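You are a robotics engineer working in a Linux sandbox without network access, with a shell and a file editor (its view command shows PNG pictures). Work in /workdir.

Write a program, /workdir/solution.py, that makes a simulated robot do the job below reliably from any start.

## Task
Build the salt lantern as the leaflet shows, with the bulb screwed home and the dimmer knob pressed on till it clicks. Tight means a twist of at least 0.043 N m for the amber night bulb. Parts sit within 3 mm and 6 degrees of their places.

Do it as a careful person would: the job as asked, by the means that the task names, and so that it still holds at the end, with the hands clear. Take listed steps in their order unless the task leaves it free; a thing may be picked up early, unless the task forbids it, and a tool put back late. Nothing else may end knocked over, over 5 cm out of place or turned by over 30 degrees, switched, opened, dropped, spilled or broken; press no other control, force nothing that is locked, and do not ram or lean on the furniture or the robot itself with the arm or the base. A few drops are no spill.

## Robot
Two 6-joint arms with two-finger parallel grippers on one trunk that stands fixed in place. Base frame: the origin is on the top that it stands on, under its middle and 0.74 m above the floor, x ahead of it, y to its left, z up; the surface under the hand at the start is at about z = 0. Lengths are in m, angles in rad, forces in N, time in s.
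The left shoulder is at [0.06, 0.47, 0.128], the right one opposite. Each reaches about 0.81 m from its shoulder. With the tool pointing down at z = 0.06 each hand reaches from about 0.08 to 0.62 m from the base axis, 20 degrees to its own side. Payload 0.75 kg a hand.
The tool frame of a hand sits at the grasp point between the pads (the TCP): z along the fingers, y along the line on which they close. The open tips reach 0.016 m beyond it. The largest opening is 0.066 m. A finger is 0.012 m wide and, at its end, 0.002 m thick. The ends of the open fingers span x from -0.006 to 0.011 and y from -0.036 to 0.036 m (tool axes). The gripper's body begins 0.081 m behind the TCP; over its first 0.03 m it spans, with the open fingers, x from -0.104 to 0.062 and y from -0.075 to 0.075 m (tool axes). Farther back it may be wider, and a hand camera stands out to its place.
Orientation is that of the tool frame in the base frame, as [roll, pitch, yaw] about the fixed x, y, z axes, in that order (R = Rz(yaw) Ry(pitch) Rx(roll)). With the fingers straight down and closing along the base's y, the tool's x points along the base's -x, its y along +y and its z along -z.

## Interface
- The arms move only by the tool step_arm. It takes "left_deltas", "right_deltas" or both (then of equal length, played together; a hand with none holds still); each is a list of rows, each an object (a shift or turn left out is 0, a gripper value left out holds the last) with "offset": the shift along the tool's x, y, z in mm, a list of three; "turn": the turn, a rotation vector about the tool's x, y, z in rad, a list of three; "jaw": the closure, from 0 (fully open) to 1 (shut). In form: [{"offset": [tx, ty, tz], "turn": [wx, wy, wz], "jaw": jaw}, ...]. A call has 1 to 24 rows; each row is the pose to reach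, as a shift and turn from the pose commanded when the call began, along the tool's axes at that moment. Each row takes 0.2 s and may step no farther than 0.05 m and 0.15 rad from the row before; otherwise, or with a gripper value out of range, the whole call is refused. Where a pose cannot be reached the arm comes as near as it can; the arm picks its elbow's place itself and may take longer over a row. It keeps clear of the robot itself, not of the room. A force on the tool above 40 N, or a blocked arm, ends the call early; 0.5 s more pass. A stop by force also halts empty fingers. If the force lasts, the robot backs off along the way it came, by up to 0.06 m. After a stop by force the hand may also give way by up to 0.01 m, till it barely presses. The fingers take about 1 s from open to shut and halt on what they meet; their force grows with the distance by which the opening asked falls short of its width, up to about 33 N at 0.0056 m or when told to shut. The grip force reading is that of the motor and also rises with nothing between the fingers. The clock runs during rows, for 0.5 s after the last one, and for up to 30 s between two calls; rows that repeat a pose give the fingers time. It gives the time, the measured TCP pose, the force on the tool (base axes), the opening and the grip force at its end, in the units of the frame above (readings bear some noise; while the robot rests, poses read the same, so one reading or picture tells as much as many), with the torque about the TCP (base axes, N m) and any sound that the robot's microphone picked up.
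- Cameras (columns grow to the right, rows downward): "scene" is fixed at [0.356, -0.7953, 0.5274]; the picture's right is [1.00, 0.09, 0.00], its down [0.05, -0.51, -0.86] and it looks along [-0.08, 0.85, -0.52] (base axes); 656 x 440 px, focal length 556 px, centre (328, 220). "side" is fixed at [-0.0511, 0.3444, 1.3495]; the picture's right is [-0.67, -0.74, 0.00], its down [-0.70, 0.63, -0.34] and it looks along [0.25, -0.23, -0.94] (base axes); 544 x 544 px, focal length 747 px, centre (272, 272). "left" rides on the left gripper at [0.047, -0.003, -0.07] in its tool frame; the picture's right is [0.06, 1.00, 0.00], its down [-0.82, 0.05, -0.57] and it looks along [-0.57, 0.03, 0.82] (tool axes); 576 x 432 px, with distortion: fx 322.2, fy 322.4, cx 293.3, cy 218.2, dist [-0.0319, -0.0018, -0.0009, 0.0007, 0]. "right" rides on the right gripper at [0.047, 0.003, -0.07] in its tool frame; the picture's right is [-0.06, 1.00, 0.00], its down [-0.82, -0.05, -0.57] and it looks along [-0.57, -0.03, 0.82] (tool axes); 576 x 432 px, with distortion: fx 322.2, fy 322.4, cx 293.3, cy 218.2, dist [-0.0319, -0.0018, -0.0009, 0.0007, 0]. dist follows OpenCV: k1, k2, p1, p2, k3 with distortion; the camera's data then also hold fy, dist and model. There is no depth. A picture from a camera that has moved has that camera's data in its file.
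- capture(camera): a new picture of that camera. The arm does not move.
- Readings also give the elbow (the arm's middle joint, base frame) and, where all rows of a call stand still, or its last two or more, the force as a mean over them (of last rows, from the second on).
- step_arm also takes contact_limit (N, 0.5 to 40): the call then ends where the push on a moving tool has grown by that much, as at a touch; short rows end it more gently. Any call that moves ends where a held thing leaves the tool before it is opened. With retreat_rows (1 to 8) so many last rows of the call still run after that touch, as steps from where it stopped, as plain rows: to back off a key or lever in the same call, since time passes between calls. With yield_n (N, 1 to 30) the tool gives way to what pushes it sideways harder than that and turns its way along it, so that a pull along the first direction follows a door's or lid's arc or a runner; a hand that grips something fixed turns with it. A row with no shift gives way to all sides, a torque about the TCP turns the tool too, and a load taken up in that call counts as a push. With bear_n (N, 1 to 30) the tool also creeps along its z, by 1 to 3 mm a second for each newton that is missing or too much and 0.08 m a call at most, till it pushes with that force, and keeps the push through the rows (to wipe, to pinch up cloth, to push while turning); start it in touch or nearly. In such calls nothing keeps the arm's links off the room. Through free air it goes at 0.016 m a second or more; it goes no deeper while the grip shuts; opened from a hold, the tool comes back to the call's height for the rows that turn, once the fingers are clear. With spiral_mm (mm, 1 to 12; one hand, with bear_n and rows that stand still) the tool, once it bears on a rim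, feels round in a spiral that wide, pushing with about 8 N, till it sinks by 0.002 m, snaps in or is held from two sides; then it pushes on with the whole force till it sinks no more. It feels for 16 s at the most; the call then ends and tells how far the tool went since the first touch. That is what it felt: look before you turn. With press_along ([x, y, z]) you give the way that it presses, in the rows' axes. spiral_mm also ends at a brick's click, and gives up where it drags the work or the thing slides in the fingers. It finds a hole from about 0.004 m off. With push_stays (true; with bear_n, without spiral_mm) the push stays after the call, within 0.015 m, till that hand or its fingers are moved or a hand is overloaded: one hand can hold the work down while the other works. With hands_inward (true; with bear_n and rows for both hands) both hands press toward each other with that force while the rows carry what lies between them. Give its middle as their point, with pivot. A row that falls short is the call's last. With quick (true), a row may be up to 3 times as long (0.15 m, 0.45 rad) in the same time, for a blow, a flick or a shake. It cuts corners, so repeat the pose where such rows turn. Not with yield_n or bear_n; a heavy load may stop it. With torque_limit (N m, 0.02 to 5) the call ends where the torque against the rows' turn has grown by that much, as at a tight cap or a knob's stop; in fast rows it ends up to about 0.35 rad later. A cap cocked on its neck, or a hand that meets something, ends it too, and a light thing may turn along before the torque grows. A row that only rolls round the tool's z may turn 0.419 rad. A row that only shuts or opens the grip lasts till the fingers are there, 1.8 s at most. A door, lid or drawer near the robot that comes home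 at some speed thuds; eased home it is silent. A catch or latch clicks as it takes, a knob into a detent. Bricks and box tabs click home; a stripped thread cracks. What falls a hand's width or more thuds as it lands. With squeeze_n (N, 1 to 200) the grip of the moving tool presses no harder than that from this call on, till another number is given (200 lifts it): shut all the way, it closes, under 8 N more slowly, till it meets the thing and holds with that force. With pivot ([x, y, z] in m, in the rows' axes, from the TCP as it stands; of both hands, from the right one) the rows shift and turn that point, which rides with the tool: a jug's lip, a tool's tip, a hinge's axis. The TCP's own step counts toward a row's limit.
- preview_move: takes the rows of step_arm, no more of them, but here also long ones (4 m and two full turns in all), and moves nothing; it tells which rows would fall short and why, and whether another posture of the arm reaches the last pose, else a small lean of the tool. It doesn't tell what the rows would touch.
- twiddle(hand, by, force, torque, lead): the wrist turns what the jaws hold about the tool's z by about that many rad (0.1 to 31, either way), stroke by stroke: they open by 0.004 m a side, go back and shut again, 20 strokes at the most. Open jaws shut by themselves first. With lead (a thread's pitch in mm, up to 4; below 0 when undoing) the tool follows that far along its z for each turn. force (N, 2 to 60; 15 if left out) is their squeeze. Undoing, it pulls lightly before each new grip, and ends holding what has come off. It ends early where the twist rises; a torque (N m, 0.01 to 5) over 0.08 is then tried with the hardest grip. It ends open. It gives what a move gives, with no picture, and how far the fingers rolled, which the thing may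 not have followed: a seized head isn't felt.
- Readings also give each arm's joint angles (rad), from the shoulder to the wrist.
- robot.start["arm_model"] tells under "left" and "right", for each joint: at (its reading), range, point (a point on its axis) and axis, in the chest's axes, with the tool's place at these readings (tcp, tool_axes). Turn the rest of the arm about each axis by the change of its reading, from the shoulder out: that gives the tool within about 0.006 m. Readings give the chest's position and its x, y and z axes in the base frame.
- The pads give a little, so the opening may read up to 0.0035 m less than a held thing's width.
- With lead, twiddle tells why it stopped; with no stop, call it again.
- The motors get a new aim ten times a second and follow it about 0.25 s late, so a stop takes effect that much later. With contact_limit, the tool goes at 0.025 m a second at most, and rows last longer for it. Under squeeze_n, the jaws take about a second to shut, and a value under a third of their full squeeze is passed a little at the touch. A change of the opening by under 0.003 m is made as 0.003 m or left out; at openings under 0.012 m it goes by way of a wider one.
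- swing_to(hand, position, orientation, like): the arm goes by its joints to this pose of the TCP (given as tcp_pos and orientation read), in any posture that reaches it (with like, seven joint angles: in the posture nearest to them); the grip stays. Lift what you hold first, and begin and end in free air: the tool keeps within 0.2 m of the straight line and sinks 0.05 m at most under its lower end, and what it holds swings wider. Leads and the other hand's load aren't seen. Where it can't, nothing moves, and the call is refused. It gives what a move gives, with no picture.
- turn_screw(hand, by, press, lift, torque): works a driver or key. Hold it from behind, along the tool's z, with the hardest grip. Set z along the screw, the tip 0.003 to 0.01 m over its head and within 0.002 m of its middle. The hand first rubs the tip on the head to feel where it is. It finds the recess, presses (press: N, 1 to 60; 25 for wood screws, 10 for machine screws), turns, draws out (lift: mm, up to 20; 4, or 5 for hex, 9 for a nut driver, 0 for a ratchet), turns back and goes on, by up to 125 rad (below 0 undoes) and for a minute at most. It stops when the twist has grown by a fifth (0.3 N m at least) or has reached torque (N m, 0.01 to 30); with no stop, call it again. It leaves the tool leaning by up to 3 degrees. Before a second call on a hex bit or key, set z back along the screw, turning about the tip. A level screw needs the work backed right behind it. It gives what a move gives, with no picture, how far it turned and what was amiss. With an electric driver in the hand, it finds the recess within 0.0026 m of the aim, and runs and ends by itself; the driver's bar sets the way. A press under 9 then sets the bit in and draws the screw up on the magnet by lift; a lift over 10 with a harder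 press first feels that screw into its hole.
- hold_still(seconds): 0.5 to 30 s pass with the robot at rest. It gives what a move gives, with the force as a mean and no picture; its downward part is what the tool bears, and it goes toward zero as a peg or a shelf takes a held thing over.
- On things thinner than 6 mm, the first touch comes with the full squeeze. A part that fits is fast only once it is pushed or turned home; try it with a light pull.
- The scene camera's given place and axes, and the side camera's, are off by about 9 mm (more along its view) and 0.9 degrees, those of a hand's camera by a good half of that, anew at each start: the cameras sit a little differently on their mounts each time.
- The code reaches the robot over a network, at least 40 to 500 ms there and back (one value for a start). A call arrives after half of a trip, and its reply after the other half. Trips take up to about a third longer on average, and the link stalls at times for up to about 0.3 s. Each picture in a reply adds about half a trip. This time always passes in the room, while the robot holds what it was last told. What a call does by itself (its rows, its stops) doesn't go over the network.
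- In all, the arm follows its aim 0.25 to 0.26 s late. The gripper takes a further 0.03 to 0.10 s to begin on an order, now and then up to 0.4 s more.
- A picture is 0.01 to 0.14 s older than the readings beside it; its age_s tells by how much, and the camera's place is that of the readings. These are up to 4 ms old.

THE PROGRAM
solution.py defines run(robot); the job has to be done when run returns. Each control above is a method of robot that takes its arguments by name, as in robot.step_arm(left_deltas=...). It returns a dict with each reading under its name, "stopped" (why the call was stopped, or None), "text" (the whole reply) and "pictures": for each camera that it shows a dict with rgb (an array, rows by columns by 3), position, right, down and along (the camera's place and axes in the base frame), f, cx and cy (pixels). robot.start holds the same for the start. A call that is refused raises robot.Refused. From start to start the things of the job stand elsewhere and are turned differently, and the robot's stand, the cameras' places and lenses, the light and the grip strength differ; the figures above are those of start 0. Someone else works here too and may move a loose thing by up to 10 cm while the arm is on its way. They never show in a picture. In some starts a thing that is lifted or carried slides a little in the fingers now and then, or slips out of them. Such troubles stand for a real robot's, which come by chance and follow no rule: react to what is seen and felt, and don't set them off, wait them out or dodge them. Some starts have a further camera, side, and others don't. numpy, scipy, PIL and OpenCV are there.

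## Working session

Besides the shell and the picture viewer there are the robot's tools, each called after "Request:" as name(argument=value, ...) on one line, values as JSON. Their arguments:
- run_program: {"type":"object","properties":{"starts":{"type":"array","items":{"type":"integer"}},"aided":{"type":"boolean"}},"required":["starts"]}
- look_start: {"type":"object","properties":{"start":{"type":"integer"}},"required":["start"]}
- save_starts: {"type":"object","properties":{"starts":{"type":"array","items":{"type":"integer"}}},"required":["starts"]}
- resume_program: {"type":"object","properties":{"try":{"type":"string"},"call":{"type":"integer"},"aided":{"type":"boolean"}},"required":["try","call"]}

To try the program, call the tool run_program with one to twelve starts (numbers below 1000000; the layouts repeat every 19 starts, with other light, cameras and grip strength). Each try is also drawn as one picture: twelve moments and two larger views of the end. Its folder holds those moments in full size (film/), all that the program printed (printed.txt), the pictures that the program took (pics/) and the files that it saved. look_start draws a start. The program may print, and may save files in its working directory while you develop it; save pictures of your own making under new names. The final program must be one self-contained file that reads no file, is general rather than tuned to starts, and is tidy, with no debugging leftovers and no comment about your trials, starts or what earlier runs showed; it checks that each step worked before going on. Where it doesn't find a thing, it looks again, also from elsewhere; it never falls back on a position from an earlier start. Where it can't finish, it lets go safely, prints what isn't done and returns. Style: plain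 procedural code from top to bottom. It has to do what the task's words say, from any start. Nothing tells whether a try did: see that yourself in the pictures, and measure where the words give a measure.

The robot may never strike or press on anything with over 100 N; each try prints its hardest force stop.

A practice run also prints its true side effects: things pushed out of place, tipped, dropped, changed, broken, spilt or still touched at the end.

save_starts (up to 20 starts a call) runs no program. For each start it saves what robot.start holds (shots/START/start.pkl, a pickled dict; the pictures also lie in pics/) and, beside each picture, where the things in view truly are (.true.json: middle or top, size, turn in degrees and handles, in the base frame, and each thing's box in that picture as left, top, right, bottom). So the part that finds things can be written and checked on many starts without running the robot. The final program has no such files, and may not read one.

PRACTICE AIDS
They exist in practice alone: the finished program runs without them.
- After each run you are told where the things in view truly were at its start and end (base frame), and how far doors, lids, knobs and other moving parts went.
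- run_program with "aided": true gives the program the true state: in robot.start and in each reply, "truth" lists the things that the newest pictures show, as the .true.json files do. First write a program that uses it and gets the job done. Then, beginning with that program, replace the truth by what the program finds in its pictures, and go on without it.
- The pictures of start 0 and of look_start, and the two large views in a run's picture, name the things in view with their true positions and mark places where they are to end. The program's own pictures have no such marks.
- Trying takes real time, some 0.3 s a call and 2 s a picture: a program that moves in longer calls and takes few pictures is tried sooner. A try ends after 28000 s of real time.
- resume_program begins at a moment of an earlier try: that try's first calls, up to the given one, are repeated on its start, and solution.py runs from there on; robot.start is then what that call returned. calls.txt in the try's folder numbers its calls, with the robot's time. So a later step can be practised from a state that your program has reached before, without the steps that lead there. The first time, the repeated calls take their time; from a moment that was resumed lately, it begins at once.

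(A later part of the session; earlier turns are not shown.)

```bash
cd /workdir && cat src/f_see.py
```

```text
# ---------------------------------------------------------------- the hands' cameras

def finger_shape(side):
    """The edges of a finger that its own camera sees; y counts from the pad's face."""
    tip, near, far, inner, outer = MM * np.array([(7.42, 2.21, 16), (7.42, 0, 16), (-2.32, 0, 16), (-26.12, 6.61, -50),
                                                  (14.79, 17.69, -20)]) * (1, side, 1)
    face = unit((1, 0, -1))
    return shape([edge(tip, outer, face, face, 0.1 * MM), edge(near, far, face, face, 0.1 * MM)[6:36:3],
                  edge(far, inner, face, face, 0.1 * MM)])


def fit_mount(shots, given):
    """Finds the camera's place on the hand from the outlines of the fingers in (view, gap) shots."""
    scene = {'mount': frame(given, doubt_of(3, 5.5, 0.4, 0.4))}
    for k, (_, gap) in enumerate(shots):
        scene[f'eye {k}'] = frame(np.eye(4), parent='mount')
        for side in (-1, 1):
            scene[f'finger {k} {side}'] = {**frame(shift(y=side * gap / 2), form=finger_shape(side)), 'only in': f'eye {k}'}
    views = {f'eye {k}': {**view, 'blind': np.zeros_like(view['blind'])} for k, (view, _) in enumerate(shots)}
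    best = (0, given)
    offsets = np.column_stack(grid_of((0, -4, 4), (0, -4, 4), (0, -7, 7))) * MM
    for offset in offsets[np.argsort(np.linalg.norm(offsets, axis=1))]:
        scene['mount']['at'] = given @ pose(offset)
        fit(scene, views, (14, 6, 3))
        support = np.mean([f['support'] for f in scene.values() if f['form'] is not None])
        best = max(best, (support, scene['mount']['at']), key=lambda pair: pair[0])
        if support > 0.85:
            break
    return best


def mask_fingers(view, mount, gap):
    outline = MM * np.array([(-30.4, 7.8, -62), (-2.3, 0, 16), (7.4, 0, 16), (7.4, 2.2, 16), (14.8, 17.7, -20),
                             (17, 19, -21), (17, 75, -21)]) + (0, gap / 2, 0)
    mask = np.zeros_like(view['blind'])
    for side in (-1, 1):
        pixels = project(view, apply(inv(mount), outline * (1, side, 1)))
        beyond = view['centre'][0] + 900 * side
        pixels = np.vstack([pixels, (beyond, pixels[-1, 1]), (beyond, 900), (pixels[0, 0], 900)])
        cv2.fillPoly(mask, [np.rint(pixels).astype(np.int32)], 1)
    view['blind'] = cv2.dilate(mask, np.ones((9, 9), np.uint8))
    return view


def take_view(job, hand):
    arm, reply = job[hand], listen(job, job['robot'].capture(camera=hand))
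    arm['view'] = mask_fingers(make_view(reply['pictures'][hand]), arm['mount'], arm['gap'])
    return arm['view']


# ---------------------------------------------------------------- looking

ALONG_PADS = np.array([1, 0, 1, 0, 1, 0])
SLIP_DOUBT = np.array([1.5 * MM, 0.4 * MM, 1.5 * MM, 0.8 * DEG, 2 * DEG, 0.8 * DEG])


def copy_of(scene):
    return {name: dict(f) for name, f in scene.items()}


def evidence(f):
    """How much speaks for a fitted frame: its edge points that found a step, less some of those that did not."""
    return f['count'] * (f['support'] - 0.35)


def locate_hand(job, hand, view):
    """Finds the hand's camera among the known things and corrects the fix by it."""
    age_fix(job, hand)
    place_arms(job)
    eye, doubt = hand + ' eye', tool_doubt(job, hand)
    base = copy_of(job['scene'])
    for name, f in base.items():
        if chain(base, name)[-1] in HANDS or not f.get('landmark'):
            f.update(use=0, doubt=np.zeros(6))
    base[hand]['doubt'] = np.maximum(2 * doubt, doubt_of(3, 3, 1, 1))
    span = int(2.5 * view['focal'][0] * (doubt[3:5].max() + doubt[:2].max() / 0.25))
    best = None
    for wide in (False, True):
        guesses = [np.eye(4)]
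        if wide or span > 8:
            guesses = camera_guesses(base, eye, view, int(np.clip(span, 18, 48)), np.clip(3 * doubt[5], 1.5 * DEG, 7 * DEG),
                                     0.007 * wide)
        for guess in guesses:
            scene = copy_of(base)
            scene[hand]['at'] = world_of(base, eye) @ guess @ inv(base[eye]['at'])
            fit(scene, {eye: view}, (12, 6, 3) if wide or span > 8 else (7, 3))
            if best is None or evidence(scene[eye]) > evidence(best[eye]):
                best = scene
            if best[eye]['support'] > 0.8:
                break
        if best[eye]['support'] > 0.72 or best[eye]['count'] < 40:
            break
    if best[eye]['support'] < 0.58 or best[eye]['count'] < 40:
        return False
    sighting = inv(best['board']['at']) @ best[hand]['at'], best[hand]['spread']
    if correct_fix(job, hand, *sighting):
        return True
    if best[eye]['support'] < 0.75 or best[eye]['count'] < 200:
        return False
    job['spread'][FIX_OF[hand], FIX_OF[hand]] += np.diag(0.3 * ARM_DOUBT) ** 2
    return correct_fix(job, hand, *sighting)


def is_held(f):
    return f['parent'] in HANDS and f['form'] is not None


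def slid(f, at):
    """The nearest to this pose in the hand that a held thing can reach by sliding and swinging along the pads."""
    return pose(PAD) @ nudge(ALONG_PADS * six_of(pose(-PAD) @ at @ inv(f['gripped']) @ pose(PAD))) @ pose(-PAD) @ f['gripped']


def unsunk(kind, at):
    """This pose of a part, raised if it would else reach into the table."""
    solids, slope = SHAPES[kind]['solids'], np.abs(at[2, :3])
    down = np.where(solids[:, 6] > 0, solids[:, 3] * np.hypot(*slope[:2]) + solids[:, 5] * slope[2], solids[:, 3:6] @ slope)
    return shift(z=max(0, (down - apply(at, solids[:, :3])[:, 2]).max())) @ at


def refit(job, views, reaches=(6, 3)):
    """Fits all things to these pictures. A thing that is in sight but not where it was is marked 'missing'.
    A held thing may have slid along the pads; its 'carried' pose also takes up the error of the hand's own."""
    place_arms(job)
    scene = copy_of(job['scene'])
    for hand in HANDS:
        scene[hand]['doubt'] = tool_doubt(job, hand)
    for name, f in job['scene'].items():
        if is_held(f):
            pads, on_pads = f['parent'] + ' pads', pose(-PAD) @ f['gripped']
            doubt = SLIP_DOUBT * np.where(ALONG_PADS, 1, 0.25 if kind_of(name) == 'tile' else 1)
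            scene[pads] = {**frame(slid(f, f['at']) @ inv(on_pads), doubt, parent=f['parent']), 'at': f['at'] @ inv(on_pads)}
            scene[name].update(parent=pads, at=on_pads, doubt=np.zeros(6))
    fit(scene, views, reaches)
    for name, f in job['scene'].items():
        if f['use'] and f['form'] is not None:
            new = scene[name]
            f.update(count=new['count'], support=new['support'], spread=new['spread'])
            if new['count'] < 12:
                continue
            f['missing'] = new['support'] < 0.45
            if (f['doubt'].any() or is_held(f)) and not f['missing']:
                at = inv(world_of(scene, f['parent'])) @ world_of(scene, name)
                at = unsunk(kind_of(name), at) if name in PARTS and f['parent'] == 'board' else at
                f.update(at=at, guess=at, carried=inv(world_of(job['scene'], f['parent'])) @ world_of(scene, name),
                         doubt=np.minimum(f['doubt'], np.maximum(2 * np.sqrt(np.diag(new['spread'])), f['least'])))


def try_poses(job, views, name, poses, doubt, reaches=(10, 5, 3)):
    """Fits one thing from each of these poses (in the world's axes). Gives the fitted frames, best first."""
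    base = copy_of(job['scene'])
    for other, f in base.items():
        f.update(use=f['use'] * (name in chain(base, other)), doubt=np.zeros(6))
    parent = base[name]['parent'] if name in base else 'board'
    tries = []
    for at in poses:
        scene = {**copy_of(base), name: frame(inv(world_of(base, parent)) @ at, doubt, SHAPES[kind_of(name)], parent)}
        fit(scene, views, reaches)
        tries.append(scene[name])
    return sorted(tries, key=evidence, reverse=True)


def likely_poses(job, views, name, poses, count, slack=5):
    """Of many poses near the first, those at which a thing's edges lie best on the edges of the pictures."""
    scene = {n: {**f, 'use': 0} for n, f in job['scene'].items()}
    scene[name] = frame(poses[0], form=SHAPES[kind_of(name)])
    scores = np.zeros(len(poses))
    for eye, view in views.items():
        back = inv(world_of(scene, eye))
        points, tangents = outline_of(scene[name]['form'], apply(inv(back @ poses[0]), np.zeros(3)))
        clear = ~hidden_by(scene[name]['form']['solids'], points, apply(inv(back @ poses[0]), np.zeros(3)), -0.3 * MM)
        points, tangents = (rows[clear][::clear.sum() // 120 + 1] for rows in (points, tangents))
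        pixels = project(view, apply(back @ poses, points))
        way = project(view, apply(back @ poses, points + 0.1 * MM * tangents)) - pixels
        scores += edge_score(view, pixels, way[..., ::-1] * (1, -1), slack)
    marks = apply(poses, SHAPES[kind_of(name)]['solids'][0, :3] + SHAPES[kind_of(name)]['solids'][0, 3:6] * np.array([[1], [-1]]))
    return poses[best_few(scores, marks.reshape(-1, 6), 0.003, count)]


def follow_slip(job, views, name):
    """Finds a held thing anew if it has slid or swung between the pads."""
    f = job['scene'][name]
    place_arms(job)
    at, doubt = f['at'], doubt_of(2, 2, 1.5, 1.5)
    best = try_poses(job, views, name, [world_of(job['scene'], name)], doubt, (6, 3))[0]
    for enough, swings in ((0.8, (-24, 25, 1.2)), (0.55, (-100, 101, 2))):
        if best['support'] > enough or best['count'] < 12:
            break
        x, z, swing = grid_of(*[np.r_[0, np.arange(*span)] for span in ((-9, 10, 1.5), (-8, 22, 1.5), swings)])
        slips = pose(np.c_[x, 0 * x, z] * MM + PAD, spun(swing * DEG, 1)) @ pose(-PAD)
        poses = likely_poses(job, views, name, job['scene'][f['parent']]['at'] @ slips @ at, 6)
        found = try_poses(job, views, name, poses, doubt, (6, 3))[0]
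        if evidence(found) > evidence(best) + 5 and found['support'] > 0.55:
            best, f['at'] = found, slid(f, found['at'])


def look(job, *hands):
    views = {hand + ' eye': take_view(job, hand) for hand in hands}
    for hand in hands:
        job[hand]['located'] = locate_hand(job, hand, views[hand + ' eye'])
    trusted = {hand + ' eye': views[hand + ' eye'] for hand in hands if job[hand]['located'] or hand == hands[0]}
    for name, f in job['scene'].items():
        if is_held(f):
            follow_slip(job, trusted, name)
    refit(job, trusted)
    return views


def put(job, name, at, doubt, parent='board', least=None, landmark=False):
    """Enters a thing in the scene. Its doubt never sinks under the least, since it may shift between pictures."""
    job['scene'][name] = {**frame(at, doubt, SHAPES[kind_of(name)], parent), 'landmark': landmark, 'missing': False,
                          'least': np.zeros(6) + (doubt if least is None else least), 'count': 0, 'support': 0.0,
                          'carried': at, 'gripped': at}


def share_seen(job, hand, camera, spots):
    """The share of the spots that this hand's camera would see from that pose."""
    view, scene = job[hand]['view'], job['scene']
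    seen = apply(inv(camera), spots)
    keep = in_sight(view, project(view, seen), 15) & (seen[:, 2] > 0.03)
    for name, f in scene.items():
        if f['form'] is not None and keep.any() and kind_of(chain(scene, name)[-1]) != hand:
            back = inv(world_of(scene, name))
            keep[keep] = ~hidden_by(f['form']['solids'], apply(back, spots[keep]), apply(back, camera[:3, 3]), -MM)
    return keep.mean()


def go_to_look(job, hand, spots, distances, heights, bearings=None, avoid=()):
    """Takes the hand to where its camera sees most of the spots. Distances, heights (angles above the level) and
    bearings (of the line of sight) are listed best first; avoid lists camera places that were tried before."""
    spots = np.atleast_2d(spots)
    arm = job[hand]
    around = np.arange(-9, 9) * 20 * DEG
    far, high, bearing, roll = grid_of(distances, heights, around if bearings is None else bearings, around)
    cost = sum(0.25 * np.argmax(values[:, None] == np.array(listed), 1) for values, listed in ((far, distances), (high, heights)))
    axes = spun(bearing, 2) @ spun(np.pi / 2 + high, 1) @ spun(roll, 2)
    cameras = pose(spots.mean(0) - far[:, None] * axes[:, :, 2], axes @ spun(-0.27, 0))
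    q = joints_to(job, hand, cameras @ inv(arm['mount']))
    cost = cost + strain_of(q) + 0.12 * np.abs(q - arm['q']).sum(1)
    for place in avoid:
        cost += 3 * (np.linalg.norm(cameras[:, :3, 3] - place, axis=1) < 0.5 * far)
    solids, balls = obstacles(job, hand), np.vstack([hand_balls(arm['gap']), load_balls(job, hand)])
    good = []
    for i in np.argsort(cost)[:500]:
        if not np.isfinite(cost[i]) or (len(good) > 2 and cost[i] > sorted(good)[1][0]):
            break
        if clearances(job, hand, q[i], solids, balls)[0] > 0.02:
            good.append((cost[i] + 5 * (1 - share_seen(job, hand, cameras[i], spots)), i))
    return any(travel(job, hand, q[i]) for _, i in sorted(good)[:3])


# ---------------------------------------------------------------- finding the board and the plinth

def top_marks(form, highest=1.0, most=150):
    rows = form['edges']
    rows = rows[(rows[:, 8] > 0.9) & (rows[:, 2] <= highest)]
    return rows[::len(rows) // most + 1]


def stock_board(job, at):
    job['fix'][48:] = at[0, 3], at[1, 3], yaw_of(at)
    put(job, 'board', at, 0.0, None, landmark=True)
    for k, place in enumerate(POSTS_AT):
        put(job, f'post {k}', shift(*place, MAT_TOP), doubt_of(1, 0, 0.15, 1.5), least=doubt_of(0.3, 0, 0.1, 0.5), landmark=True)
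    for k, place in enumerate(TILES_AT):
        put(job, f'tile {k}', shift(*place, MAT_TOP), doubt_of(1, 0, 0.15, 0.7), least=doubt_of(0.3, 0, 0.1, 0.3), landmark=True)
    put(job, 'roof', shift(*ROOF_AT), doubt_of(1.5, 0, 0, 1), least=doubt_of(0.5, 0, 0, 0.3), landmark=True)


def find_board(job, hand, view):
    eye, tries = hand + ' eye', []
    camera = world_of(job['scene'], eye)
    for at in search(view, camera, top_marks(SHAPES['board'], most=400), 0.0, np.arange(-12, 13, 2) * DEG,
                     (0.2, 0.48, -0.22, 0.28), 6, 5):
        trial = {**job, 'scene': copy_of(job['scene']), 'fix': job['fix'].copy()}
        del trial['scene']['unknown']
        stock_board(trial, at)
        scene = trial['scene']
        scene[hand]['doubt'] = doubt_of(15, 15, 4, 4)
        uses = {name: f['use'] for name, f in scene.items()}
        for reaches, low_only in (((14, 8), True), ((12, 6, 3), False)):
            for name, f in scene.items():
                f['use'] = uses[name] * (name == 'board' or not low_only)
            fit(scene, {eye: view}, reaches)
        tries.append(scene)
        if scene[eye]['support'] > 0.75 and scene[eye]['count'] > 300:
            break
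    scene = max(tries, key=lambda s: evidence(s[eye]))
    if scene[eye]['support'] < 0.6 or scene[eye]['count'] < 200:
        return False
    del job['scene']['unknown']
    stock_board(job, scene['board']['at'])
    correct_fix(job, hand, inv(scene['board']['at']) @ scene[hand]['at'], scene[hand]['spread'])
    place_arms(job)
    return True


def find_plinth(job, hand, view):
    poses = search(view, world_of(job['scene'], hand + ' eye'), top_marks(SHAPES['plinth'], 0.01), MAT_TOP + PLINTH_HIGH,
                   np.arange(0, 360, 3) * DEG, (0.12, 0.52, -0.25, 0.32), 6)
    views, doubt = {hand + ' eye': view}, doubt_of(6, 0, 0, 4)
    at = job['scene']['board']['at'] @ try_poses(job, views, 'plinth', poses, doubt)[0]['at']
    best, second = try_poses(job, views, 'plinth', [at @ turn(z=k * np.pi / 2) for k in range(4)], doubt, (4, 3))[:2]
    if best['support'] < 0.65 or best['count'] < 110 or evidence(best) < evidence(second) + 15:
        return False
    put(job, 'plinth', best['at'], doubt_of(1.2, 0, 0, 0.6), landmark=True)
    return True


def new_job(robot):
    job = {'robot': robot, 'dice': np.random.default_rng(0), 'fix': np.zeros(51), 'last seen': {}, 'built': {},
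           'watched from': {}, 'looked from': [], 'failed grips': [], 'meant for': 0,
           'clicked': False, 'tight': False, 'jammed': False,
           'spread': np.diag(np.r_[ARM_DOUBT, ARM_DOUBT, 0.1, 0.1, 0.2] ** 2),
           'scene': {'room': frame(np.eye(4), form=room_shape(), use=0),
                     'unknown': frame(np.eye(4), use=0, form=shape(solids=[block(0.3, 0, 0.6, 1.0, 0, 0.14),
                                                                           block(0.72, 0, 0.4, 0.9, 0, 0.27)]))}}
    for hand in HANDS:
        view = make_view(robot.start['pictures'][hand])
        mount = inv(read_tool(robot.start, hand)) @ view['given']
        job[hand] = {'located': False, 'given mount': mount, 'mount': mount, 'view': view}
    take_in(job, robot.start)
    for hand in HANDS:
        job[hand]['seen at'] = job[hand]['q']
        lose_aim(job, hand)
    return job


def park(job, hand):
    side = np.sign(SHOULDER[hand][1])
    goal = joints_of(hand, pose((0.27, 0.42 * side, 0.27), spun(170 * DEG, 1)))
    return np.abs(goal - job[hand]['q']).max() < 0.1 or travel(job, hand, goal)


def on_board(job, *points):
    return apply(job['scene']['board']['at'], np.array(points, float))


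def calibrate_camera(job, hand):
    arm, shots = job[hand], []
    for gap in (0.024, WIDEST):
        set_jaw(job, hand, gap)
        shots.append((take_view(job, hand), arm['gap']))
    support, arm['mount'] = fit_mount(shots, arm['given mount'])
    mask_fingers(arm['view'], arm['mount'], arm['gap'])
    place_arms(job)
    return support > 0.75
```

```bash
cd /workdir && cat src/g_find.py src/g_hunt.py
```

```text
# ---------------------------------------------------------------- finding the loose parts

LOOSE = ('dome', 'reflector', 'bulb', 'knob')
LYING = shift(-0.030, 0, 0.013) @ turn(y=np.pi / 2)
RESTS = {'knob': [shift(), shift(z=0.016) @ turn(x=np.pi), shift(-0.008, 0, 0.0129) @ turn(y=np.pi / 2)],
         'reflector': [shift(), shift(z=0.012) @ turn(x=np.pi)], 'bulb': [LYING], 'dome': [shift()],
         'post': [shift()] + [shift(-0.060, 0, 0.013) @ turn(y=np.pi / 2) @ turn(z=k * np.pi / 2) for k in range(4)],
         'tile': [shift(), shift(-0.050, 0, 0.006) @ turn(y=np.pi / 2)], 'roof': [shift(), shift(z=ROOF_HIGH) @ turn(x=np.pi)]}
TABLE = (-0.02, 0.66, -0.58, 0.45)


def loose_marks(name):
    """The outline of a part from above, over the place where it rests."""
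    if name == 'bulb':
        side = [(z - 0.030, r) for r, z in BULB_GLASS]
        return pit(side + [(x, -y) for x, y in reversed(side)], 0.013, 3 * MM)
    rings = {'dome': [(0.018, 0.027, 40)], 'knob': [(0.016, 0.0125, 24)],
             'reflector': [(0.012, 0.026, 40), (0.012, 0.022, 20), (0.004, 0.011, 20)]}[name]
    return np.vstack([circle(0, 0, *ring) for ring in rings])


def hue_share(view, camera, name, at):
    """The share of a part's patch in the picture that has its colour (salmon for the dome, else yellow) or glares."""
    pixels = project(view, apply(inv(camera) @ at, SHAPES[name]['turned'][0][0]))
    patch = np.zeros_like(view['blind'])
    cv2.fillConvexPoly(patch, cv2.convexHull(np.int32(np.rint(np.clip(pixels, -999, 999)))), 1)
    red, green, blue = np.log(view['image'][(cv2.erode(patch, None) > 0) & (view['blind'] == 0)] + 6).T
    if not len(red):
        return 0.0
    salmon = (red - green > 0.28) & (green - blue < 1.6 * (red - green))
    return np.mean(salmon if name == 'dome' else (green - blue > 0.42) & ~salmon | (green > np.log(235)))


def level_at(job, point):
    """The height of what lies under a point, and how far the point is inside the mat's edge."""
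    scene = job['scene']
    if 'plinth' in scene:
        x, y, _ = apply(inv(world_of(scene, 'plinth')), point)
        if abs(x) < 0.082 and abs(y + 0.018) < 0.1:
            return MAT_TOP + PLINTH_HIGH, 1.0
    x, y, _ = apply(inv(scene['board']['at']), point)
    inside = min(0.140 - abs(x), 0.420 - abs(y))
    return MAT_TOP * (inside > 0), inside


def resting(job, name, at):
    """A pose found for a part, set down on what lies under it, and the doubt about that."""
    middle = apply(at, (0, 0, 0.030 if name == 'bulb' else 0))
    level, inside = level_at(job, middle)
    astride = -0.025 < inside < 0.008
    if name == 'bulb':
        return (flat(*middle[:2], level, np.arctan2(at[1, 2], at[0, 2])) @ LYING,
                np.array([(3 if astride else 0.7) * MM, 5 * MM, 5 * MM, 15 * DEG, (8 if astride else 2) * DEG, 0]))
    if astride:
        return shift(*middle[:2], 0.004), doubt_of(5, 2, 7, 0)
    return shift(*middle[:2], level), doubt_of(5, 0.5, 1, 0)


def is_taken(job, name, point):
    """Whether another known thing fills this place."""
    scene = job['scene']
    solids = obstacles(job, None, [n for n in scene if n in (name, 'room', 'leaflet') or scene[n].get('missing')])
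    return depth_to(solids, point[None])[0] < 0.003


def spot_part(job, hand, view, name, area=TABLE):
    """Looks for a loose part in a picture; gives its fitted frame or None."""
    eye = hand + ' eye'
    camera, board = world_of(job['scene'], eye), job['scene']['board']['at']
    yaws = np.arange(0, 360, 7.5) * DEG if name == 'bulb' else [0.0]
    found = []
    for place in search(view, camera, loose_marks(name), 0.004, yaws, area, 10, cell=1.5 * MM):
        at, doubt = resting(job, name, place @ LYING if name == 'bulb' else place)
        middle = apply(at, (0, 0, 0.036 if name == 'bulb' else 0.009))
        if hue_share(view, camera, name, at) > 0.3 and not is_taken(job, name, middle):
            f = try_poses(job, {eye: view}, name, [at], doubt, (6, 4, 3))[0]
            f['hue'] = hue_share(view, camera, name, board @ f['at'])
            if f['support'] > 0.68 and f['hue'] > 0.55 and f['count'] > {'knob': 30}.get(name, 45):
                found.append(f)
    return max(found, key=lambda f: f['support'] + 0.5 * f['hue'], default=None)


def note_part(job, name, f):
    put(job, name, unsunk(name, f['at']), f['doubt'], least=np.minimum(f['doubt'], doubt_of(2, 1, 3, 0)))


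def find_leaflet(job, hand, view):
    """The leaflet leans beyond the mat. Its lower edge and the feet of its sides tell where."""
    board = job['scene']['board']['at']
    poses = board @ flat(*grid_of(np.arange(0.145, 0.2, 0.004), np.arange(-0.15, 0.15, 0.004), [0.0], np.arange(-4, 5, 1) * DEG))
    rows = SHAPES['leaflet']['edges'][::2]
    seen = inv(world_of(job['scene'], hand + ' eye')) @ poses
    pixels = project(view, apply(seen, rows[:, :3]))
    way = project(view, apply(seen, rows[:, :3] + MM * rows[:, 3:6])) - pixels
    scores = edge_score(view, pixels, way[..., ::-1] * (1, -1), 5)
    picks = best_few(scores, poses[:, :3, 3], 0.02, 4)
    best = try_poses(job, {hand + ' eye': view}, 'leaflet', poses[picks], doubt_of(5, 0, 0, 1.5))[0]
    return best if best['support'] > 0.5 and best['count'] > 40 else None


def patch(x0, x1, y0, y1, z=0.01):
    return np.column_stack(grid_of(np.linspace(x0, x1, 4), np.linspace(y0, y1, 4), [z]))


def is_known(job, name):
    return name in job['scene'] and not job['scene'][name]['missing']


def is_lost(job, name):
    return not is_known(job, name) and name not in job['built'].values() and name not in (load_of(job, hand) for hand in HANDS)


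def look_over(job, hand, spots, avoid):
    """Looks down on the spots from a new place and enters the lost things that it finds, the larger ones first."""
    if not go_to_look(job, hand, spots, (0.36, 0.31, 0.41), np.array([78, 66, 55]) * DEG, avoid=avoid):
        return
    view = look(job, hand)[hand + ' eye']
    avoid.append(world_of(job['scene'], hand + ' eye')[:3, 3])
    if is_lost(job, 'plinth'):
        find_plinth(job, hand, view)
    for name in LOOSE:
        found = is_lost(job, name) and spot_part(job, hand, view, name)
        if found:
            note_part(job, name, found)


def find_things(job, names, first=None):
    """Searches the table, beginning round the point first, till the named things are known."""
    board = job['scene']['board']['at']
    patches = [patch(-0.14, 0.12, -0.12, 0.12), patch(-0.24, 0.06, -0.43, -0.17), patch(-0.04, 0.24, -0.45, -0.2),
               patch(-0.29, -0.1, -0.2, 0.1), patch(0.05, 0.22, -0.28, -0.05), patch(-0.29, -0.08, 0.0, 0.3),
               patch(-0.1, 0.2, 0.05, 0.4)]
    patches = [apply(board, p) for p in patches]
    if first is not None:
        patches = [patch(-0.11, 0.11, -0.11, 0.11) + first * (1, 1, 0)] * 2 + patches
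    avoid = []
    for spots in patches * 2:
        if all(is_known(job, name) for name in names):
            break
        hand = 'right' if spots[:, 1].mean() < 0.13 else 'left'
        park(job, OTHER[hand])
        look_over(job, hand, spots, avoid)
    return all(is_known(job, name) for name in names)


def learn_arm(job, hand):
    """Looks at the plinth from several sides, first from afar, so as to learn how the arm's readings are off."""
    spots = apply(world_of(job['scene'], 'plinth'), patch(-0.08, 0.08, -0.1, 0.08, 0.0))
    toward = np.arctan2(*(spots.mean(0) - SHOULDER[hand])[1::-1])
    found = 0
    for distances, heights, bearings in (((0.36, 0.32), (70, 60, 50), (0, -20, 20)), ((0.30, 0.34), (50, 60), (40, 20, 60)),
                                         ((0.28, 0.32), (45, 55), (-40, -20, -60)), ((0.26, 0.3), (80, 70, 60), (0, 180, 90, -90)),
                                         ((0.38, 0.34), (55, 45), (20, -20, 0))):
        if found < 3 and go_to_look(job, hand, spots, distances, np.array(heights) * DEG, toward + np.array(bearings) * DEG):
            look(job, hand)
            found += job[hand]['located']
    return found >= 2


def survey(job):
    """Calibrates the cameras and finds the board, the leaflet, the plinth and the loose parts."""
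    scene = job['scene']
    for hand in HANDS:
        renew_aim(job, hand)
        if not calibrate_camera(job, hand):
            park(job, hand)
            calibrate_camera(job, hand)
    park(job, 'left')
    avoid = []
    for y in (-0.1, -0.05, -0.18, 0.0, -0.1):
        if find_board(job, 'right', job['right']['view']):
            break
        go_to_look(job, 'right', patch(0.22, 0.44, y - 0.1, y + 0.1), (0.38, 0.34), np.array([80, 70]) * DEG, avoid=avoid)
        take_view(job, 'right')
        place_arms(job)
        avoid.append(world_of(scene, 'right eye')[:3, 3])
    demand('board' in scene, 'the board is not to be found')
    put(job, 'leaflet', shift(0.160), 0.0)
    scene['leaflet'].update(use=0, margin=0.005, form=leaflet_shape(0.33))
    avoid = []
    for _ in range(2):
        go_to_look(job, 'right', on_board(job, *patch(-0.05, 0.24, -0.26, 0.05, 0.03)), (0.38, 0.34), np.array([70, 60]) * DEG,
                   np.arange(-1, 4) * 20 * DEG, avoid)
        view = look(job, 'right')['right eye']
        avoid.append(world_of(scene, 'right eye')[:3, 3])
        found = find_leaflet(job, 'right', view)
        if found:
            scene['leaflet'].update(at=found['at'], form=SHAPES['leaflet'])
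            break
    find_things(job, ('plinth',) + LOOSE)
    demand(is_known(job, 'plinth'), 'the plinth is not to be found')
    for hand in ('left', 'right'):
        park(job, OTHER[hand])
        demand(learn_arm(job, hand), f'the {hand} camera does not find the kit')
# ---------------------------------------------------------------- finding a part that has fallen
# A shot is a camera's pose with its view. A fallen part may lie in any attitude, so several shots are used at once.

BOXES = {'post': (0.013, 0.013, POST_HIGH / 2), 'tile': (0.006, 0.045, TILE_HIGH / 2), 'roof': (0.073, 0.073, ROOF_HIGH / 2)}


def still_life(job, shots):
    """A copy of the job without the arms and the lost parts, with the shots as cameras; and their views."""
    scene = {name: dict(f) for name, f in job['scene'].items()
             if kind_of(chain(job['scene'], name)[-1]) not in HANDS and not (name in PARTS and is_lost(job, name))}
    scene.update({f'shot {k}': frame(camera) for k, (camera, _) in enumerate(shots)})
    return {**job, 'scene': scene}, {f'shot {k}': view for k, (_, view) in enumerate(shots)}


def unexplained(scene, eye, view):
    """The view with the edges of the known things, and all of the leaflet, blotted out."""
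    blind, back = view['blind'].copy(), inv(world_of(scene, eye))
    for name, (points, pixels, normals) in visible_edges(scene, eye, view).items():
        along = normals[:, ::-1] * (1, -1) * 0.0025 * view['focal'][0] / apply(back @ world_of(scene, name), points)[:, 2:]
        cv2.polylines(blind, np.int32(np.rint(np.stack([pixels - along, pixels + along], 1))), False, 1, 4)
    sheet = apply(back @ world_of(scene, 'leaflet'), SHAPES['leaflet']['edges'][:, :3])
    if (sheet[:, 2] > 0.03).any():
        cv2.fillConvexPoly(blind, cv2.convexHull(np.int32(project(view, sheet[sheet[:, 2] > 0.03]))), 1)
    return {**{key: value for key, value in view.items() if isinstance(key, str)}, 'blind': blind}


def long_edges(view, count):
    """The ends, in pixels, of the longest straight edges that are not blotted out."""
    planes = cv2.split(np.uint8(np.clip(view['image'], 0, 255)))
    lines = [cv2.createLineSegmentDetector().detect(plane)[0] for plane in (planes[0], planes[2])]
    ends = np.vstack([np.zeros((1, 2, 2))] + [found.reshape(-1, 2, 2) for found in lines if found is not None])
    pixels = ends[:, :1] + np.linspace(0, 1, 12)[:, None] * (ends[:, 1:] - ends[:, :1])
    way = np.broadcast_to(ends[:, 1:] - ends[:, :1], pixels.shape)
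    scores = np.linalg.norm(way[:, 0], axis=1) * edge_score(view, pixels, way[..., ::-1] * (1, -1), 3)
    return ends[best_few(scores, ends.mean(1), 4, count)]


def clearness(shot, points, tangents, slack):
    """How clear an edge each of these points (world's axes) lies on."""
    camera, view = shot
    pixels = project(view, apply(inv(camera), points))
    way = project(view, apply(inv(camera), points + 0.1 * MM * tangents)) - pixels
    return edge_score(view, pixels[..., None, :], way[..., None, ::-1] * (1, -1), slack)


def edges_in_space(shots):
    """The two ends of straight edges that the shots agree on."""
    heights = np.column_stack(grid_of(*[np.arange(0.002, 0.16, 0.003)] * 2))[..., None]
    for shot in shots:
        for pixels in long_edges(shot[1], 10):
            ends = on_level(shot[1], shot[0], pixels, heights)
            way = ends[:, 1:] - ends[:, :1]
            points = ends[:, :1] + np.linspace(0, 1, 10)[:, None] * way
            scores = sum(clearness(other, points, unit(way), 3).mean(1) for other in shots if other is not shot)
            scores[np.linalg.norm(way[:, 0], axis=1) > 0.16] = -np.inf
            yield from ends[best_few(scores - heights.sum(1)[:, 0], heights[..., 0], 0.008, 2)]


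def box_guesses(kind, shots):
    """Poses of a post, a tile or the roof that have one of its long edges on an edge of the shots, with their scores."""
    half = np.array(BOXES[kind])
    rows = prism(rectangle(0, 0, 2 * half[0], 2 * half[1]), 0, 2 * half[2], 10 * MM)
    tips = [pose(half * (1, 1, 2) - half[axis] * np.eye(3)[axis], np.roll(np.eye(3), 2 - axis, 1))
            for axis in range(3) if half[axis] > 0.04]
    for ends in edges_in_space(shots):
        along, length = unit(ends[1] - ends[0]), np.linalg.norm(ends[1] - ends[0])
        across = unit(np.cross(along, (0.11, 0.23, 0.97)))
        play = np.clip(half.max() - length / 2, 0, 0.04) + 0.004
        step, roll, flip = grid_of(np.arange(-play, play, 0.003), np.arange(60) * 6 * DEG, (0, np.pi))
        lines = (pose(ends.mean(0), np.column_stack([across, np.cross(along, across), along]))
                 @ flat(0.0, 0.0, step, roll) @ pose(axes=spun(flip, 0)))
        poses = np.vstack([lines @ inv(tip) for tip in tips])
        poses = poses[apply(poses, rows[:, :3])[..., 2].min(1) > -0.004]
        points, axes = apply(poses, rows[:, :3]), np.swapaxes(poses[:, :3, :3], 1, 2)
        scores = np.zeros(len(poses))
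        for shot in shots:
            sight = unit(shot[0][:3, 3] - points)
            facing = np.maximum((sight * (rows[:, 6:9] @ axes)).sum(2), (sight * (rows[:, 9:12] @ axes)).sum(2)) > 0.04
            scores += (facing * clearness(shot, points, rows[:, 3:6] @ axes, 3)).sum(1)
        yield from ((scores[i], poses[i]) for i in np.argsort(-scores)[:1])


def box_poses(still, views, kind):
    """The likeliest poses of a post, a tile or the roof, in all the turns that leave its bulk the same."""
    scene, middle = still['scene'], shift(z=BOXES[kind][2])
    shots = [(world_of(scene, eye), unexplained(scene, eye, view)) for eye, view in views.items()]
    solids = obstacles(still, None)
    guesses = [guess for guess in box_guesses(kind, shots) if depth_to(solids, (guess[1] @ middle)[None, :3, 3])[0] > 0]
    if not guesses:
        return []
    scores, poses = (np.array(column) for column in zip(*guesses))
    turns = [middle @ turn(x=flip) @ turn(z=k * np.pi / 2) @ inv(middle)
             for flip in (0, np.pi)[:1 + (kind != 'tile')] for k in range(4 if kind == 'post' else 1)]
    places = np.c_[(poses @ middle)[:, :3, 3], 0.04 * np.abs(poses[:, :3, 0 if kind == 'tile' else 2])]
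    return [poses[i] @ other for i in best_few(scores, places, 0.004, 5) for other in turns]


def round_poses(still, views, kind):
    """The likeliest poses of a round part, in each attitude that it can rest in."""
    poses = []
    for eye, view in views.items():
        camera = world_of(still['scene'], eye)
        for rest in RESTS[kind]:
            points, tangents = outline_of(SHAPES[kind], apply(inv(rest), 0.35 * UP))
            marks = np.c_[apply(rest, points)[:, :2], np.full(len(points), apply(rest, points)[:, 2].mean()), tangents @ rest[:3, :3].T]
            yaws = [0.0] if abs(rest[2, 2]) > 0.99 else np.arange(0, 360, 10) * DEG
            for place in search(view, camera, marks[::2], 0.004, yaws, TABLE, 10, cell=1.5 * MM):
                for level in (0.004, RACK_TOP, MAT_TOP + PLINTH_HIGH):
                    at = pose((camera[:3, 3] - place[:3, 3]) * (level - 0.004) / camera[2, 3]) @ place @ rest
                    hues = [hue_share(other, world_of(still['scene'], name), kind, at) for name, other in views.items()]
                    poses.append((np.sum(hues) * (np.sort(hues)[-2] > 0.4), at))
    return [at for hue, at in sorted(poses, key=lambda pair: -pair[0])[:24] if hue]


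def hunt(job, name, shots):
    """Enters a lost part if the shots show it."""
    kind = kind_of(name)
    still, views = still_life(job, shots)
    poses = (box_poses if kind in BOXES else round_poses)(still, views, kind)
    solids = obstacles(still, None)
    for f in try_poses(still, views, name, poses, doubt_of(4, 4, 6, 6 * (kind in BOXES)), (8, 4, 3)):
        core = apply(still['scene']['board']['at'] @ f['at'], SHAPES[kind]['solids'][:1, :3])
        if f['support'] > 0.62 and f['count'] > 60 and depth_to(solids, core)[0] > 0:
            put(job, name, unsunk(kind, f['at']), doubt_of(1.5, 1.5, 1.5, 1.5 * (kind in BOXES)))
            job['scene'][name]['fallen'] = True
            return True
    return False


def find_fallen(job, name, last):
    """Looks for a lost part from three sides at a time: first round the point where it was last, then farther off."""
    for x, y in ((0, 0), (0, 0), (-0.12, 0), (0, 0.16), (0, -0.16), (0.1, 0)):
        spots = patch(-0.1, 0.1, -0.1, 0.1, 0.02) + (last[0] + x, last[1] + y, 0)
        hand = 'right' if spots[:, 1].mean() < 0.05 else 'left'
        park(job, OTHER[hand])
        shots = []
        for heights in ((80, 70, 60), (60, 50, 70), (55, 65, 45)):
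            if go_to_look(job, hand, spots, (0.32, 0.28, 0.37), np.array(heights) * DEG, avoid=job['looked from']):
                view = look(job, hand)[hand + ' eye']
                shots.append((world_of(job['scene'], hand + ' eye'), view))
                job['looked from'] = job['looked from'][-3:] + [shots[-1][0][:3, 3]]
        if not is_lost(job, name) or (len(shots) > 1 and hunt(job, name, shots)):
            return True
    return False
```

```bash
cd /workdir && cat src/h_grip.py
```

```text
# ---------------------------------------------------------------- choosing a grip

PAD = np.array([0.002, 0.0, 0.008])
DOWN = np.diag([-1.0, 1.0, -1.0])
WIDTH = {'knob': 0.026, 'reflector': 0.052, 'bulb': 0.026, 'post': 0.026, 'tile': 0.012, 'roof': 0.0515, 'dome': 0.054}
OPENING = {'knob': 0.046, 'reflector': WIDEST, 'bulb': 0.039, 'post': 0.044, 'tile': 0.030, 'roof': 0.063, 'dome': WIDEST}
WAIST = {'knob': 0.012, 'reflector': 0.0105, 'dome': 0.018, 'bulb': 0.026}
DEPTHS = ((0.0, 0.044), (0.4, 0.030), (1.0, 0.018))
ROUND = flat(0.0, 0.0, 0.0, np.arange(24) * 15 * DEG)


def grip(point, bearing, tilt):
    """The tool's pose, in a part's axes, with the pads at the point. With tilt above 0 the camera is uppermost."""
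    return pose(point, spun(bearing, 2) @ DOWN @ spun(tilt * DEG, 1)) @ pose(-PAD)


def post_grip(high, k, tilt):
    """The pads lie beside the groove that they would else sink into."""
    return grip((-0.005 * (1 - k % 2), 0.005 * (k % 2), high), k * np.pi / 2, tilt)


def grips_of(kind):
    """Pairs of a cost and a grip with which a part can be built in."""
    if kind in ('knob', 'reflector', 'dome'):
        return [((t / 25) ** 2, grip((0, 0, WAIST[kind] + abs(t) * 0.02 * MM), 0, t)) for t in range(-40, 41, 10)]
    if kind == 'bulb':
        return [(cost, pose((0, 0, high + PAD[2]), DOWN)) for cost, high in ((0.0, 0.041), (0.8, 0.045))]
    if kind == 'post':
        return [((t / 30) ** 2 + cost, post_grip(POST_HIGH - down, k, t))
                for cost, down in DEPTHS for k in range(4) for t in range(-50, 51, 10)]
    if kind == 'tile':
        return [((t / 30) ** 2 + cost, grip((0, 0, TILE_HIGH - down), side * np.pi / 2, t))
                for cost, down in DEPTHS for side in (-1, 1) for t in range(-40, 41, 10)]
    return [((t / 20) ** 2, turn(z=k * np.pi / 2) @ grip((0, 0.0473, 0.0095), side, t))
            for k in range(4) for side in (0, np.pi) for t in range(-30, 31, 10)]


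def any_grips(kind):
    """Pairs of a cost and a grip with which a part can be taken up however it lies, and be handed over."""
    tilts = range(-165, 181, 15)
    if kind in LOOSE:
        heights = ((0.0, WAIST[kind]), (0.6, 0.042))[:1 + (kind == 'bulb')]
        return [(cost + 150 * out, grip((0, 0, high), 0, t) @ shift(z=-out))
                for cost, high in heights for out in (0, 0.0035) for t in tilts]
    if kind == 'post':
        return [(abs(z - 0.04) * 15, post_grip(z, k, t)) for z in (0.02, 0.04, 0.065, 0.095) for k in range(4) for t in tilts]
    if kind == 'tile':
        return [(0.0, grip((0, 0, TILE_HIGH / 2), side * np.pi / 2, t) @ shift(z=-out))
                for out in (0.01, 0.03) for side in (-1, 1) for t in tilts]
    return [(cost, over @ hold) for cost, hold in grips_of(kind) for over in (np.eye(4), shift(z=ROOF_HIGH) @ turn(x=np.pi))]


def fits_hand(kind, hold):
    """Whether the part keeps clear of the gripper's body and the camera in this grip."""
    solids = np.array([np.r_[s[:3], np.eye(3).ravel(), s[3:]] for s in SHAPES[kind]['solids']])
    return (depth_to(solids, apply(hold, BODY_BALLS[:, :3])) - BODY_BALLS[:, 3]).min() > 0.007


def depth_of(kind, hold):
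    """How far the part reaches back between the fingers, from their tips."""
    solids = SHAPES[kind]['solids']
    rims = np.vstack([solids[:, :3] + solids[:, 3:6] * corner for corner in np.column_stack(grid_of(*[(-1, 1)] * 3))])
    return float(np.clip(0.016 - apply(inv(hold), rims)[:, 2].min(), 0.015, 0.06))


def reach_cost(job, hand, tools, rise):
    """The strain of tool poses together with that of the same poses raised, and drawn back."""
    low, high, back = (joints_to(job, hand, poses) for poses in (tools, shift(z=rise) @ tools, tools @ shift(z=-0.06)))
    return (strain_of(low) + 0.5 * strain_of(high) + 0.3 * np.minimum(strain_of(back), 12)
            + np.where(np.abs(low - high).max(-1) > 0.3 + 8 * rise, np.inf, 0))


def cheapest_clear(job, hand, tools, costs, rise, solids, balls, limit=np.inf):
    """Of these tool poses, the cost and index of the best one that the hand can come down to without touching."""
    best = (limit, None)
    for i in np.argsort(costs):
        if costs[i] >= best[0]:
            break
        way = np.array([tools[i], shift(z=0.006) @ tools[i], shift(z=rise / 2) @ tools[i], shift(z=rise) @ tools[i],
                        tools[i] @ shift(z=-0.02), tools[i] @ shift(z=-0.04), tools[i] @ shift(z=-0.06)])
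        room = clearances(job, hand, joints_to(job, hand, way), solids, balls)
        total = costs[i] + 4 * max(0, 1 - room[1:].min() / 0.009) ** 2
        if room.min() > 0 and total < best[0]:
            best = (total, i)
    return best


def fixed_obstacles(job, hand, name):
    return obstacles(job, hand, [n for n in job['scene'] if n == name or kind_of(chain(job['scene'], n)[-1]) in HANDS])


def spins_of(kind):
    return ROUND if kind in LOOSE else ROUND[:1]


def takes_of(job, name, hand, grips):
    """The costs of the grips that fit, the grips, the part's equal turns, and the costs of reaching each grip at each turn."""
    kind, at = kind_of(name), world_of(job['scene'], name)
    spins = spins_of(kind)
    base, holds = (np.array(column) for column in zip(*[g for g in grips if fits_hand(kind, g[1])]))
    tools = at @ spins @ holds[:, None]
    before = tools @ np.array([[shift(z=-depth_of(kind, hold) - 0.012)] for hold in holds])
    slant = np.abs(tools[..., 2, 1])
    costs = reach_cost(job, hand, tools, 0.03) + 3 * slant
    for failed in job['failed grips']:
        costs += 3 * (np.abs(tools - failed) < (0.2, 0.2, 0.2, 0.015)).all((2, 3))
    possible = (slant < 0.6) & (tools[..., 2, 2] < -0.3) & np.isfinite(strain_of(joints_to(job, hand, before)))
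    return base, holds, spins, np.where(possible, costs, np.inf)


def plan_grip(job, name, seats, rise):
    """The cost, hand and grip that take a part from where it is to one of the seats (poses in the world's axes).
    The grip is in the part's axes."""
    kind, at = kind_of(name), world_of(job['scene'], name)
    best = (np.inf, None, None)
    for hand in HANDS:
        solids, balls = fixed_obstacles(job, hand, name), hand_balls(OPENING[kind])
        base, holds, spins, take_costs = takes_of(job, name, hand, grips_of(kind))
        put_costs = reach_cost(job, hand, seats @ holds[:, None], rise)
        least = base + take_costs.min(1) + put_costs.min(1)
        for g in np.argsort(least):
            if least[g] >= best[0]:
                break
            take, i = cheapest_clear(job, hand, at @ spins @ holds[g], take_costs[g], 0.03, solids, balls)
            if i is not None:
                total, j = cheapest_clear(job, hand, seats @ holds[g], base[g] + take + put_costs[g], rise, solids, balls, best[0])
                if j is not None:
                    best = (total, hand, spins[i] @ holds[g])
    return best


def final_grips(job, name, hand, seats, rise):
    """Pairs of a cost and a grip with which this hand can bring a part to one of the seats."""
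    kind = kind_of(name)
    solids, balls = fixed_obstacles(job, hand, name), hand_balls(OPENING[kind])
    found = []
    for base, hold in grips_of(kind):
        if fits_hand(kind, hold):
            cost, j = cheapest_clear(job, hand, seats @ hold, base + reach_cost(job, hand, seats @ hold, rise), rise, solids, balls)
            if j is not None:
                found.append((cost, hold))
    return sorted(found, key=lambda pair: pair[0])[:30]


def room_between(kind, first, second):
    """How near two hands come when one takes a part, with the second grip, from the other."""
    def swept(hold, gap, backs):
        balls = hand_balls(gap)
        return np.vstack([np.c_[apply(hold @ shift(z=-back), balls[:, :3]), balls[:, 3]] for back in backs])

    gaps = []
    for staying, moving in ((first, second), (second, first)):
        a, b = swept(staying, WIDTH[kind], (0,)), swept(moving, OPENING[kind], (0, 0.012, 0.03, 0.06))
        gaps.append((np.linalg.norm(a[:, None, :3] - b[:, :3], axis=2) - a[:, 3:] - b[:, 3]).min())
    return min(gaps)


def plan_handover(job, name, giver, first, grips):
    """The cost, the giver's tool pose and the taker's grip (one of these) for passing a part on in the air."""
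    kind, taker = kind_of(name), OTHER[giver]
    options = []
    for cost, hold in grips:
        for spin in spins_of(kind)[::2]:
            room = room_between(kind, first, spin @ hold)
            if room > 0.0005:
                options.append((cost + 6 * max(0, 1 - room / 0.009) ** 2, spin @ hold))
    x, y, z, bearing, lean, roll = grid_of((0.21, 0.28, 0.35), (-0.1, 0.0, 0.1), (0.15, 0.21, 0.28), np.arange(-4, 5) * 20 * DEG,
                                           np.arange(0, 101, 20) * DEG, np.arange(12) * 30 * DEG)
    bearing = bearing + np.arctan2(y - SHOULDER[taker][1], x - SHOULDER[taker][0])
    tools = pose(np.c_[x, y, z], spun(bearing, 2) @ spun(np.pi - lean, 1) @ spun(roll, 2))
    costs = 8 * z + lean ** 2 + sum(strain_of(joints_to(job, taker, tools @ shift(z=-back))) for back in (0, 0.06))
    tools, costs = tools[np.argsort(costs)[:6000]], np.sort(costs)[:6000]
    solids = fixed_obstacles(job, giver, name)
    best = (np.inf, None, None)
    for cost, hold in sorted(options, key=lambda pair: pair[0])[:5]:
        others = tools @ inv(hold) @ first
        totals = cost + costs + sum(strain_of(joints_to(job, giver, others @ shift(z=-back))) for back in (0, 0.06))
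        apart = WRIST_TO_TCP * (others[:, 1, 2] - tools[:, 1, 2]) * np.sign(SHOULDER[taker][1])
        totals[apart < 0.12] = np.inf
        for some in np.array_split(np.argsort(totals)[:600], 12):
            if totals[some[0]] >= best[0]:
                break
            for hand, poses, grasp in ((taker, tools, hold), (giver, others, first)):
                balls = np.vstack([hand_balls(OPENING[kind]), part_balls(kind, inv(grasp))])
                totals[some[clearances(job, hand, joints_to(job, hand, poses[some]), solids, balls) < 0.025]] = np.inf
            i = some[np.argmin(totals[some])]
            if totals[i] < best[0]:
                best = (totals[i], others[i], hold)
    return best


def plan_passing(job, name, giver, first, seats, rise):
    """Like plan_handover, toward a grip that suits a seat: at once, or else after handing the part back."""
    kind = kind_of(name)
    cost, tool, hold = plan_handover(job, name, giver, first, final_grips(job, name, OTHER[giver], seats, rise))
    if cost < 7:
        return cost, tool, hold
    lasts = (final_grips(job, name, giver, seats, rise) or final_grips(job, name, OTHER[giver], seats, rise))[:6]
    grips = [(7 + base, between) for base, between in any_grips(kind) if fits_hand(kind, between) and any(
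        between[:3, 2] @ (spin @ last)[:3, 2] > -0.6 and room_between(kind, between, spin @ last) > 0.005
        for _, last in lasts for spin in spins_of(kind)[::6])]
    return min((cost, tool, hold), plan_handover(job, name, giver, first, grips), key=lambda plan: plan[0])


def plan_relay(job, name, seats, rise):
    """The cost, hand and grip for taking a part up so that the other hand can take it over and bring it to a seat."""
    kind, at = kind_of(name), world_of(job['scene'], name)
    best = (np.inf, None, None)
    for hand in HANDS:
        solids, balls = fixed_obstacles(job, hand, name), hand_balls(OPENING[kind])
        base, holds, spins, costs = takes_of(job, name, hand, any_grips(kind))
        tools = at @ spins @ holds[:, None]
        costs = costs + base[:, None] + 2 * (1 + tools[..., 2, 2])
        takes = [(np.inf, None, 0)] * 10
        for g in np.argsort(costs.min(1)):
            takes = sorted(takes + [(*cheapest_clear(job, hand, tools[g], costs[g], 0.03, solids, balls, takes[-1][0]), g)],
                           key=lambda take: take[0])[:10]
        for cost, i, g in takes:
            if cost + 2 < best[0]:
                total = cost + min(30, plan_passing(job, name, hand, spins[i] @ holds[g], seats, rise)[0])
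                if total < best[0]:
                    best = (total, hand, spins[i] @ holds[g])
    return best


def plan_seat(job, name, seats, rise):
    """The cost and index of the seat that suits the grip on a held part best; the index is None if none does."""
    hand = job['scene'][name]['parent']
    tools = shift(z=0.004) @ seats @ inv(job['scene'][name]['at'])
    return cheapest_clear(job, hand, tools, reach_cost(job, hand, tools, rise), rise, fixed_obstacles(job, hand, name),
                          hand_balls(min(WIDEST, job[hand]['gap'] + 0.012)))


def seats_of(kind, k=0):
    """Where a part belongs, in the plinth's axes, in all its equal turns; and the height over that at which it first
    meets what takes it."""
    quarter = turn(z=k * np.pi / 2)
    roof = POST_HIGH - HOLE_DEEP
    return {'knob': (shift(y=SHAFT_AT) @ ROUND, SHAFT_HIGH),
            'reflector': (ROUND, SOCKET_HIGH),
            'bulb': (shift(z=SOCKET_HIGH - 0.014) @ ROUND, 0.014),
            'post': (quarter @ shift(POST_REACH, -POST_REACH, -HOLE_DEEP) @ ROUND[:1], HOLE_DEEP),
            'tile': (quarter @ shift(0.0562) @ ROUND[::12], roof),
            'roof': (shift(z=roof) @ ROUND[::6], 0.010),
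            'dome': (shift(z=roof + ROOF_HIGH - 0.0045) @ ROUND, 0.0045)}[kind]
```

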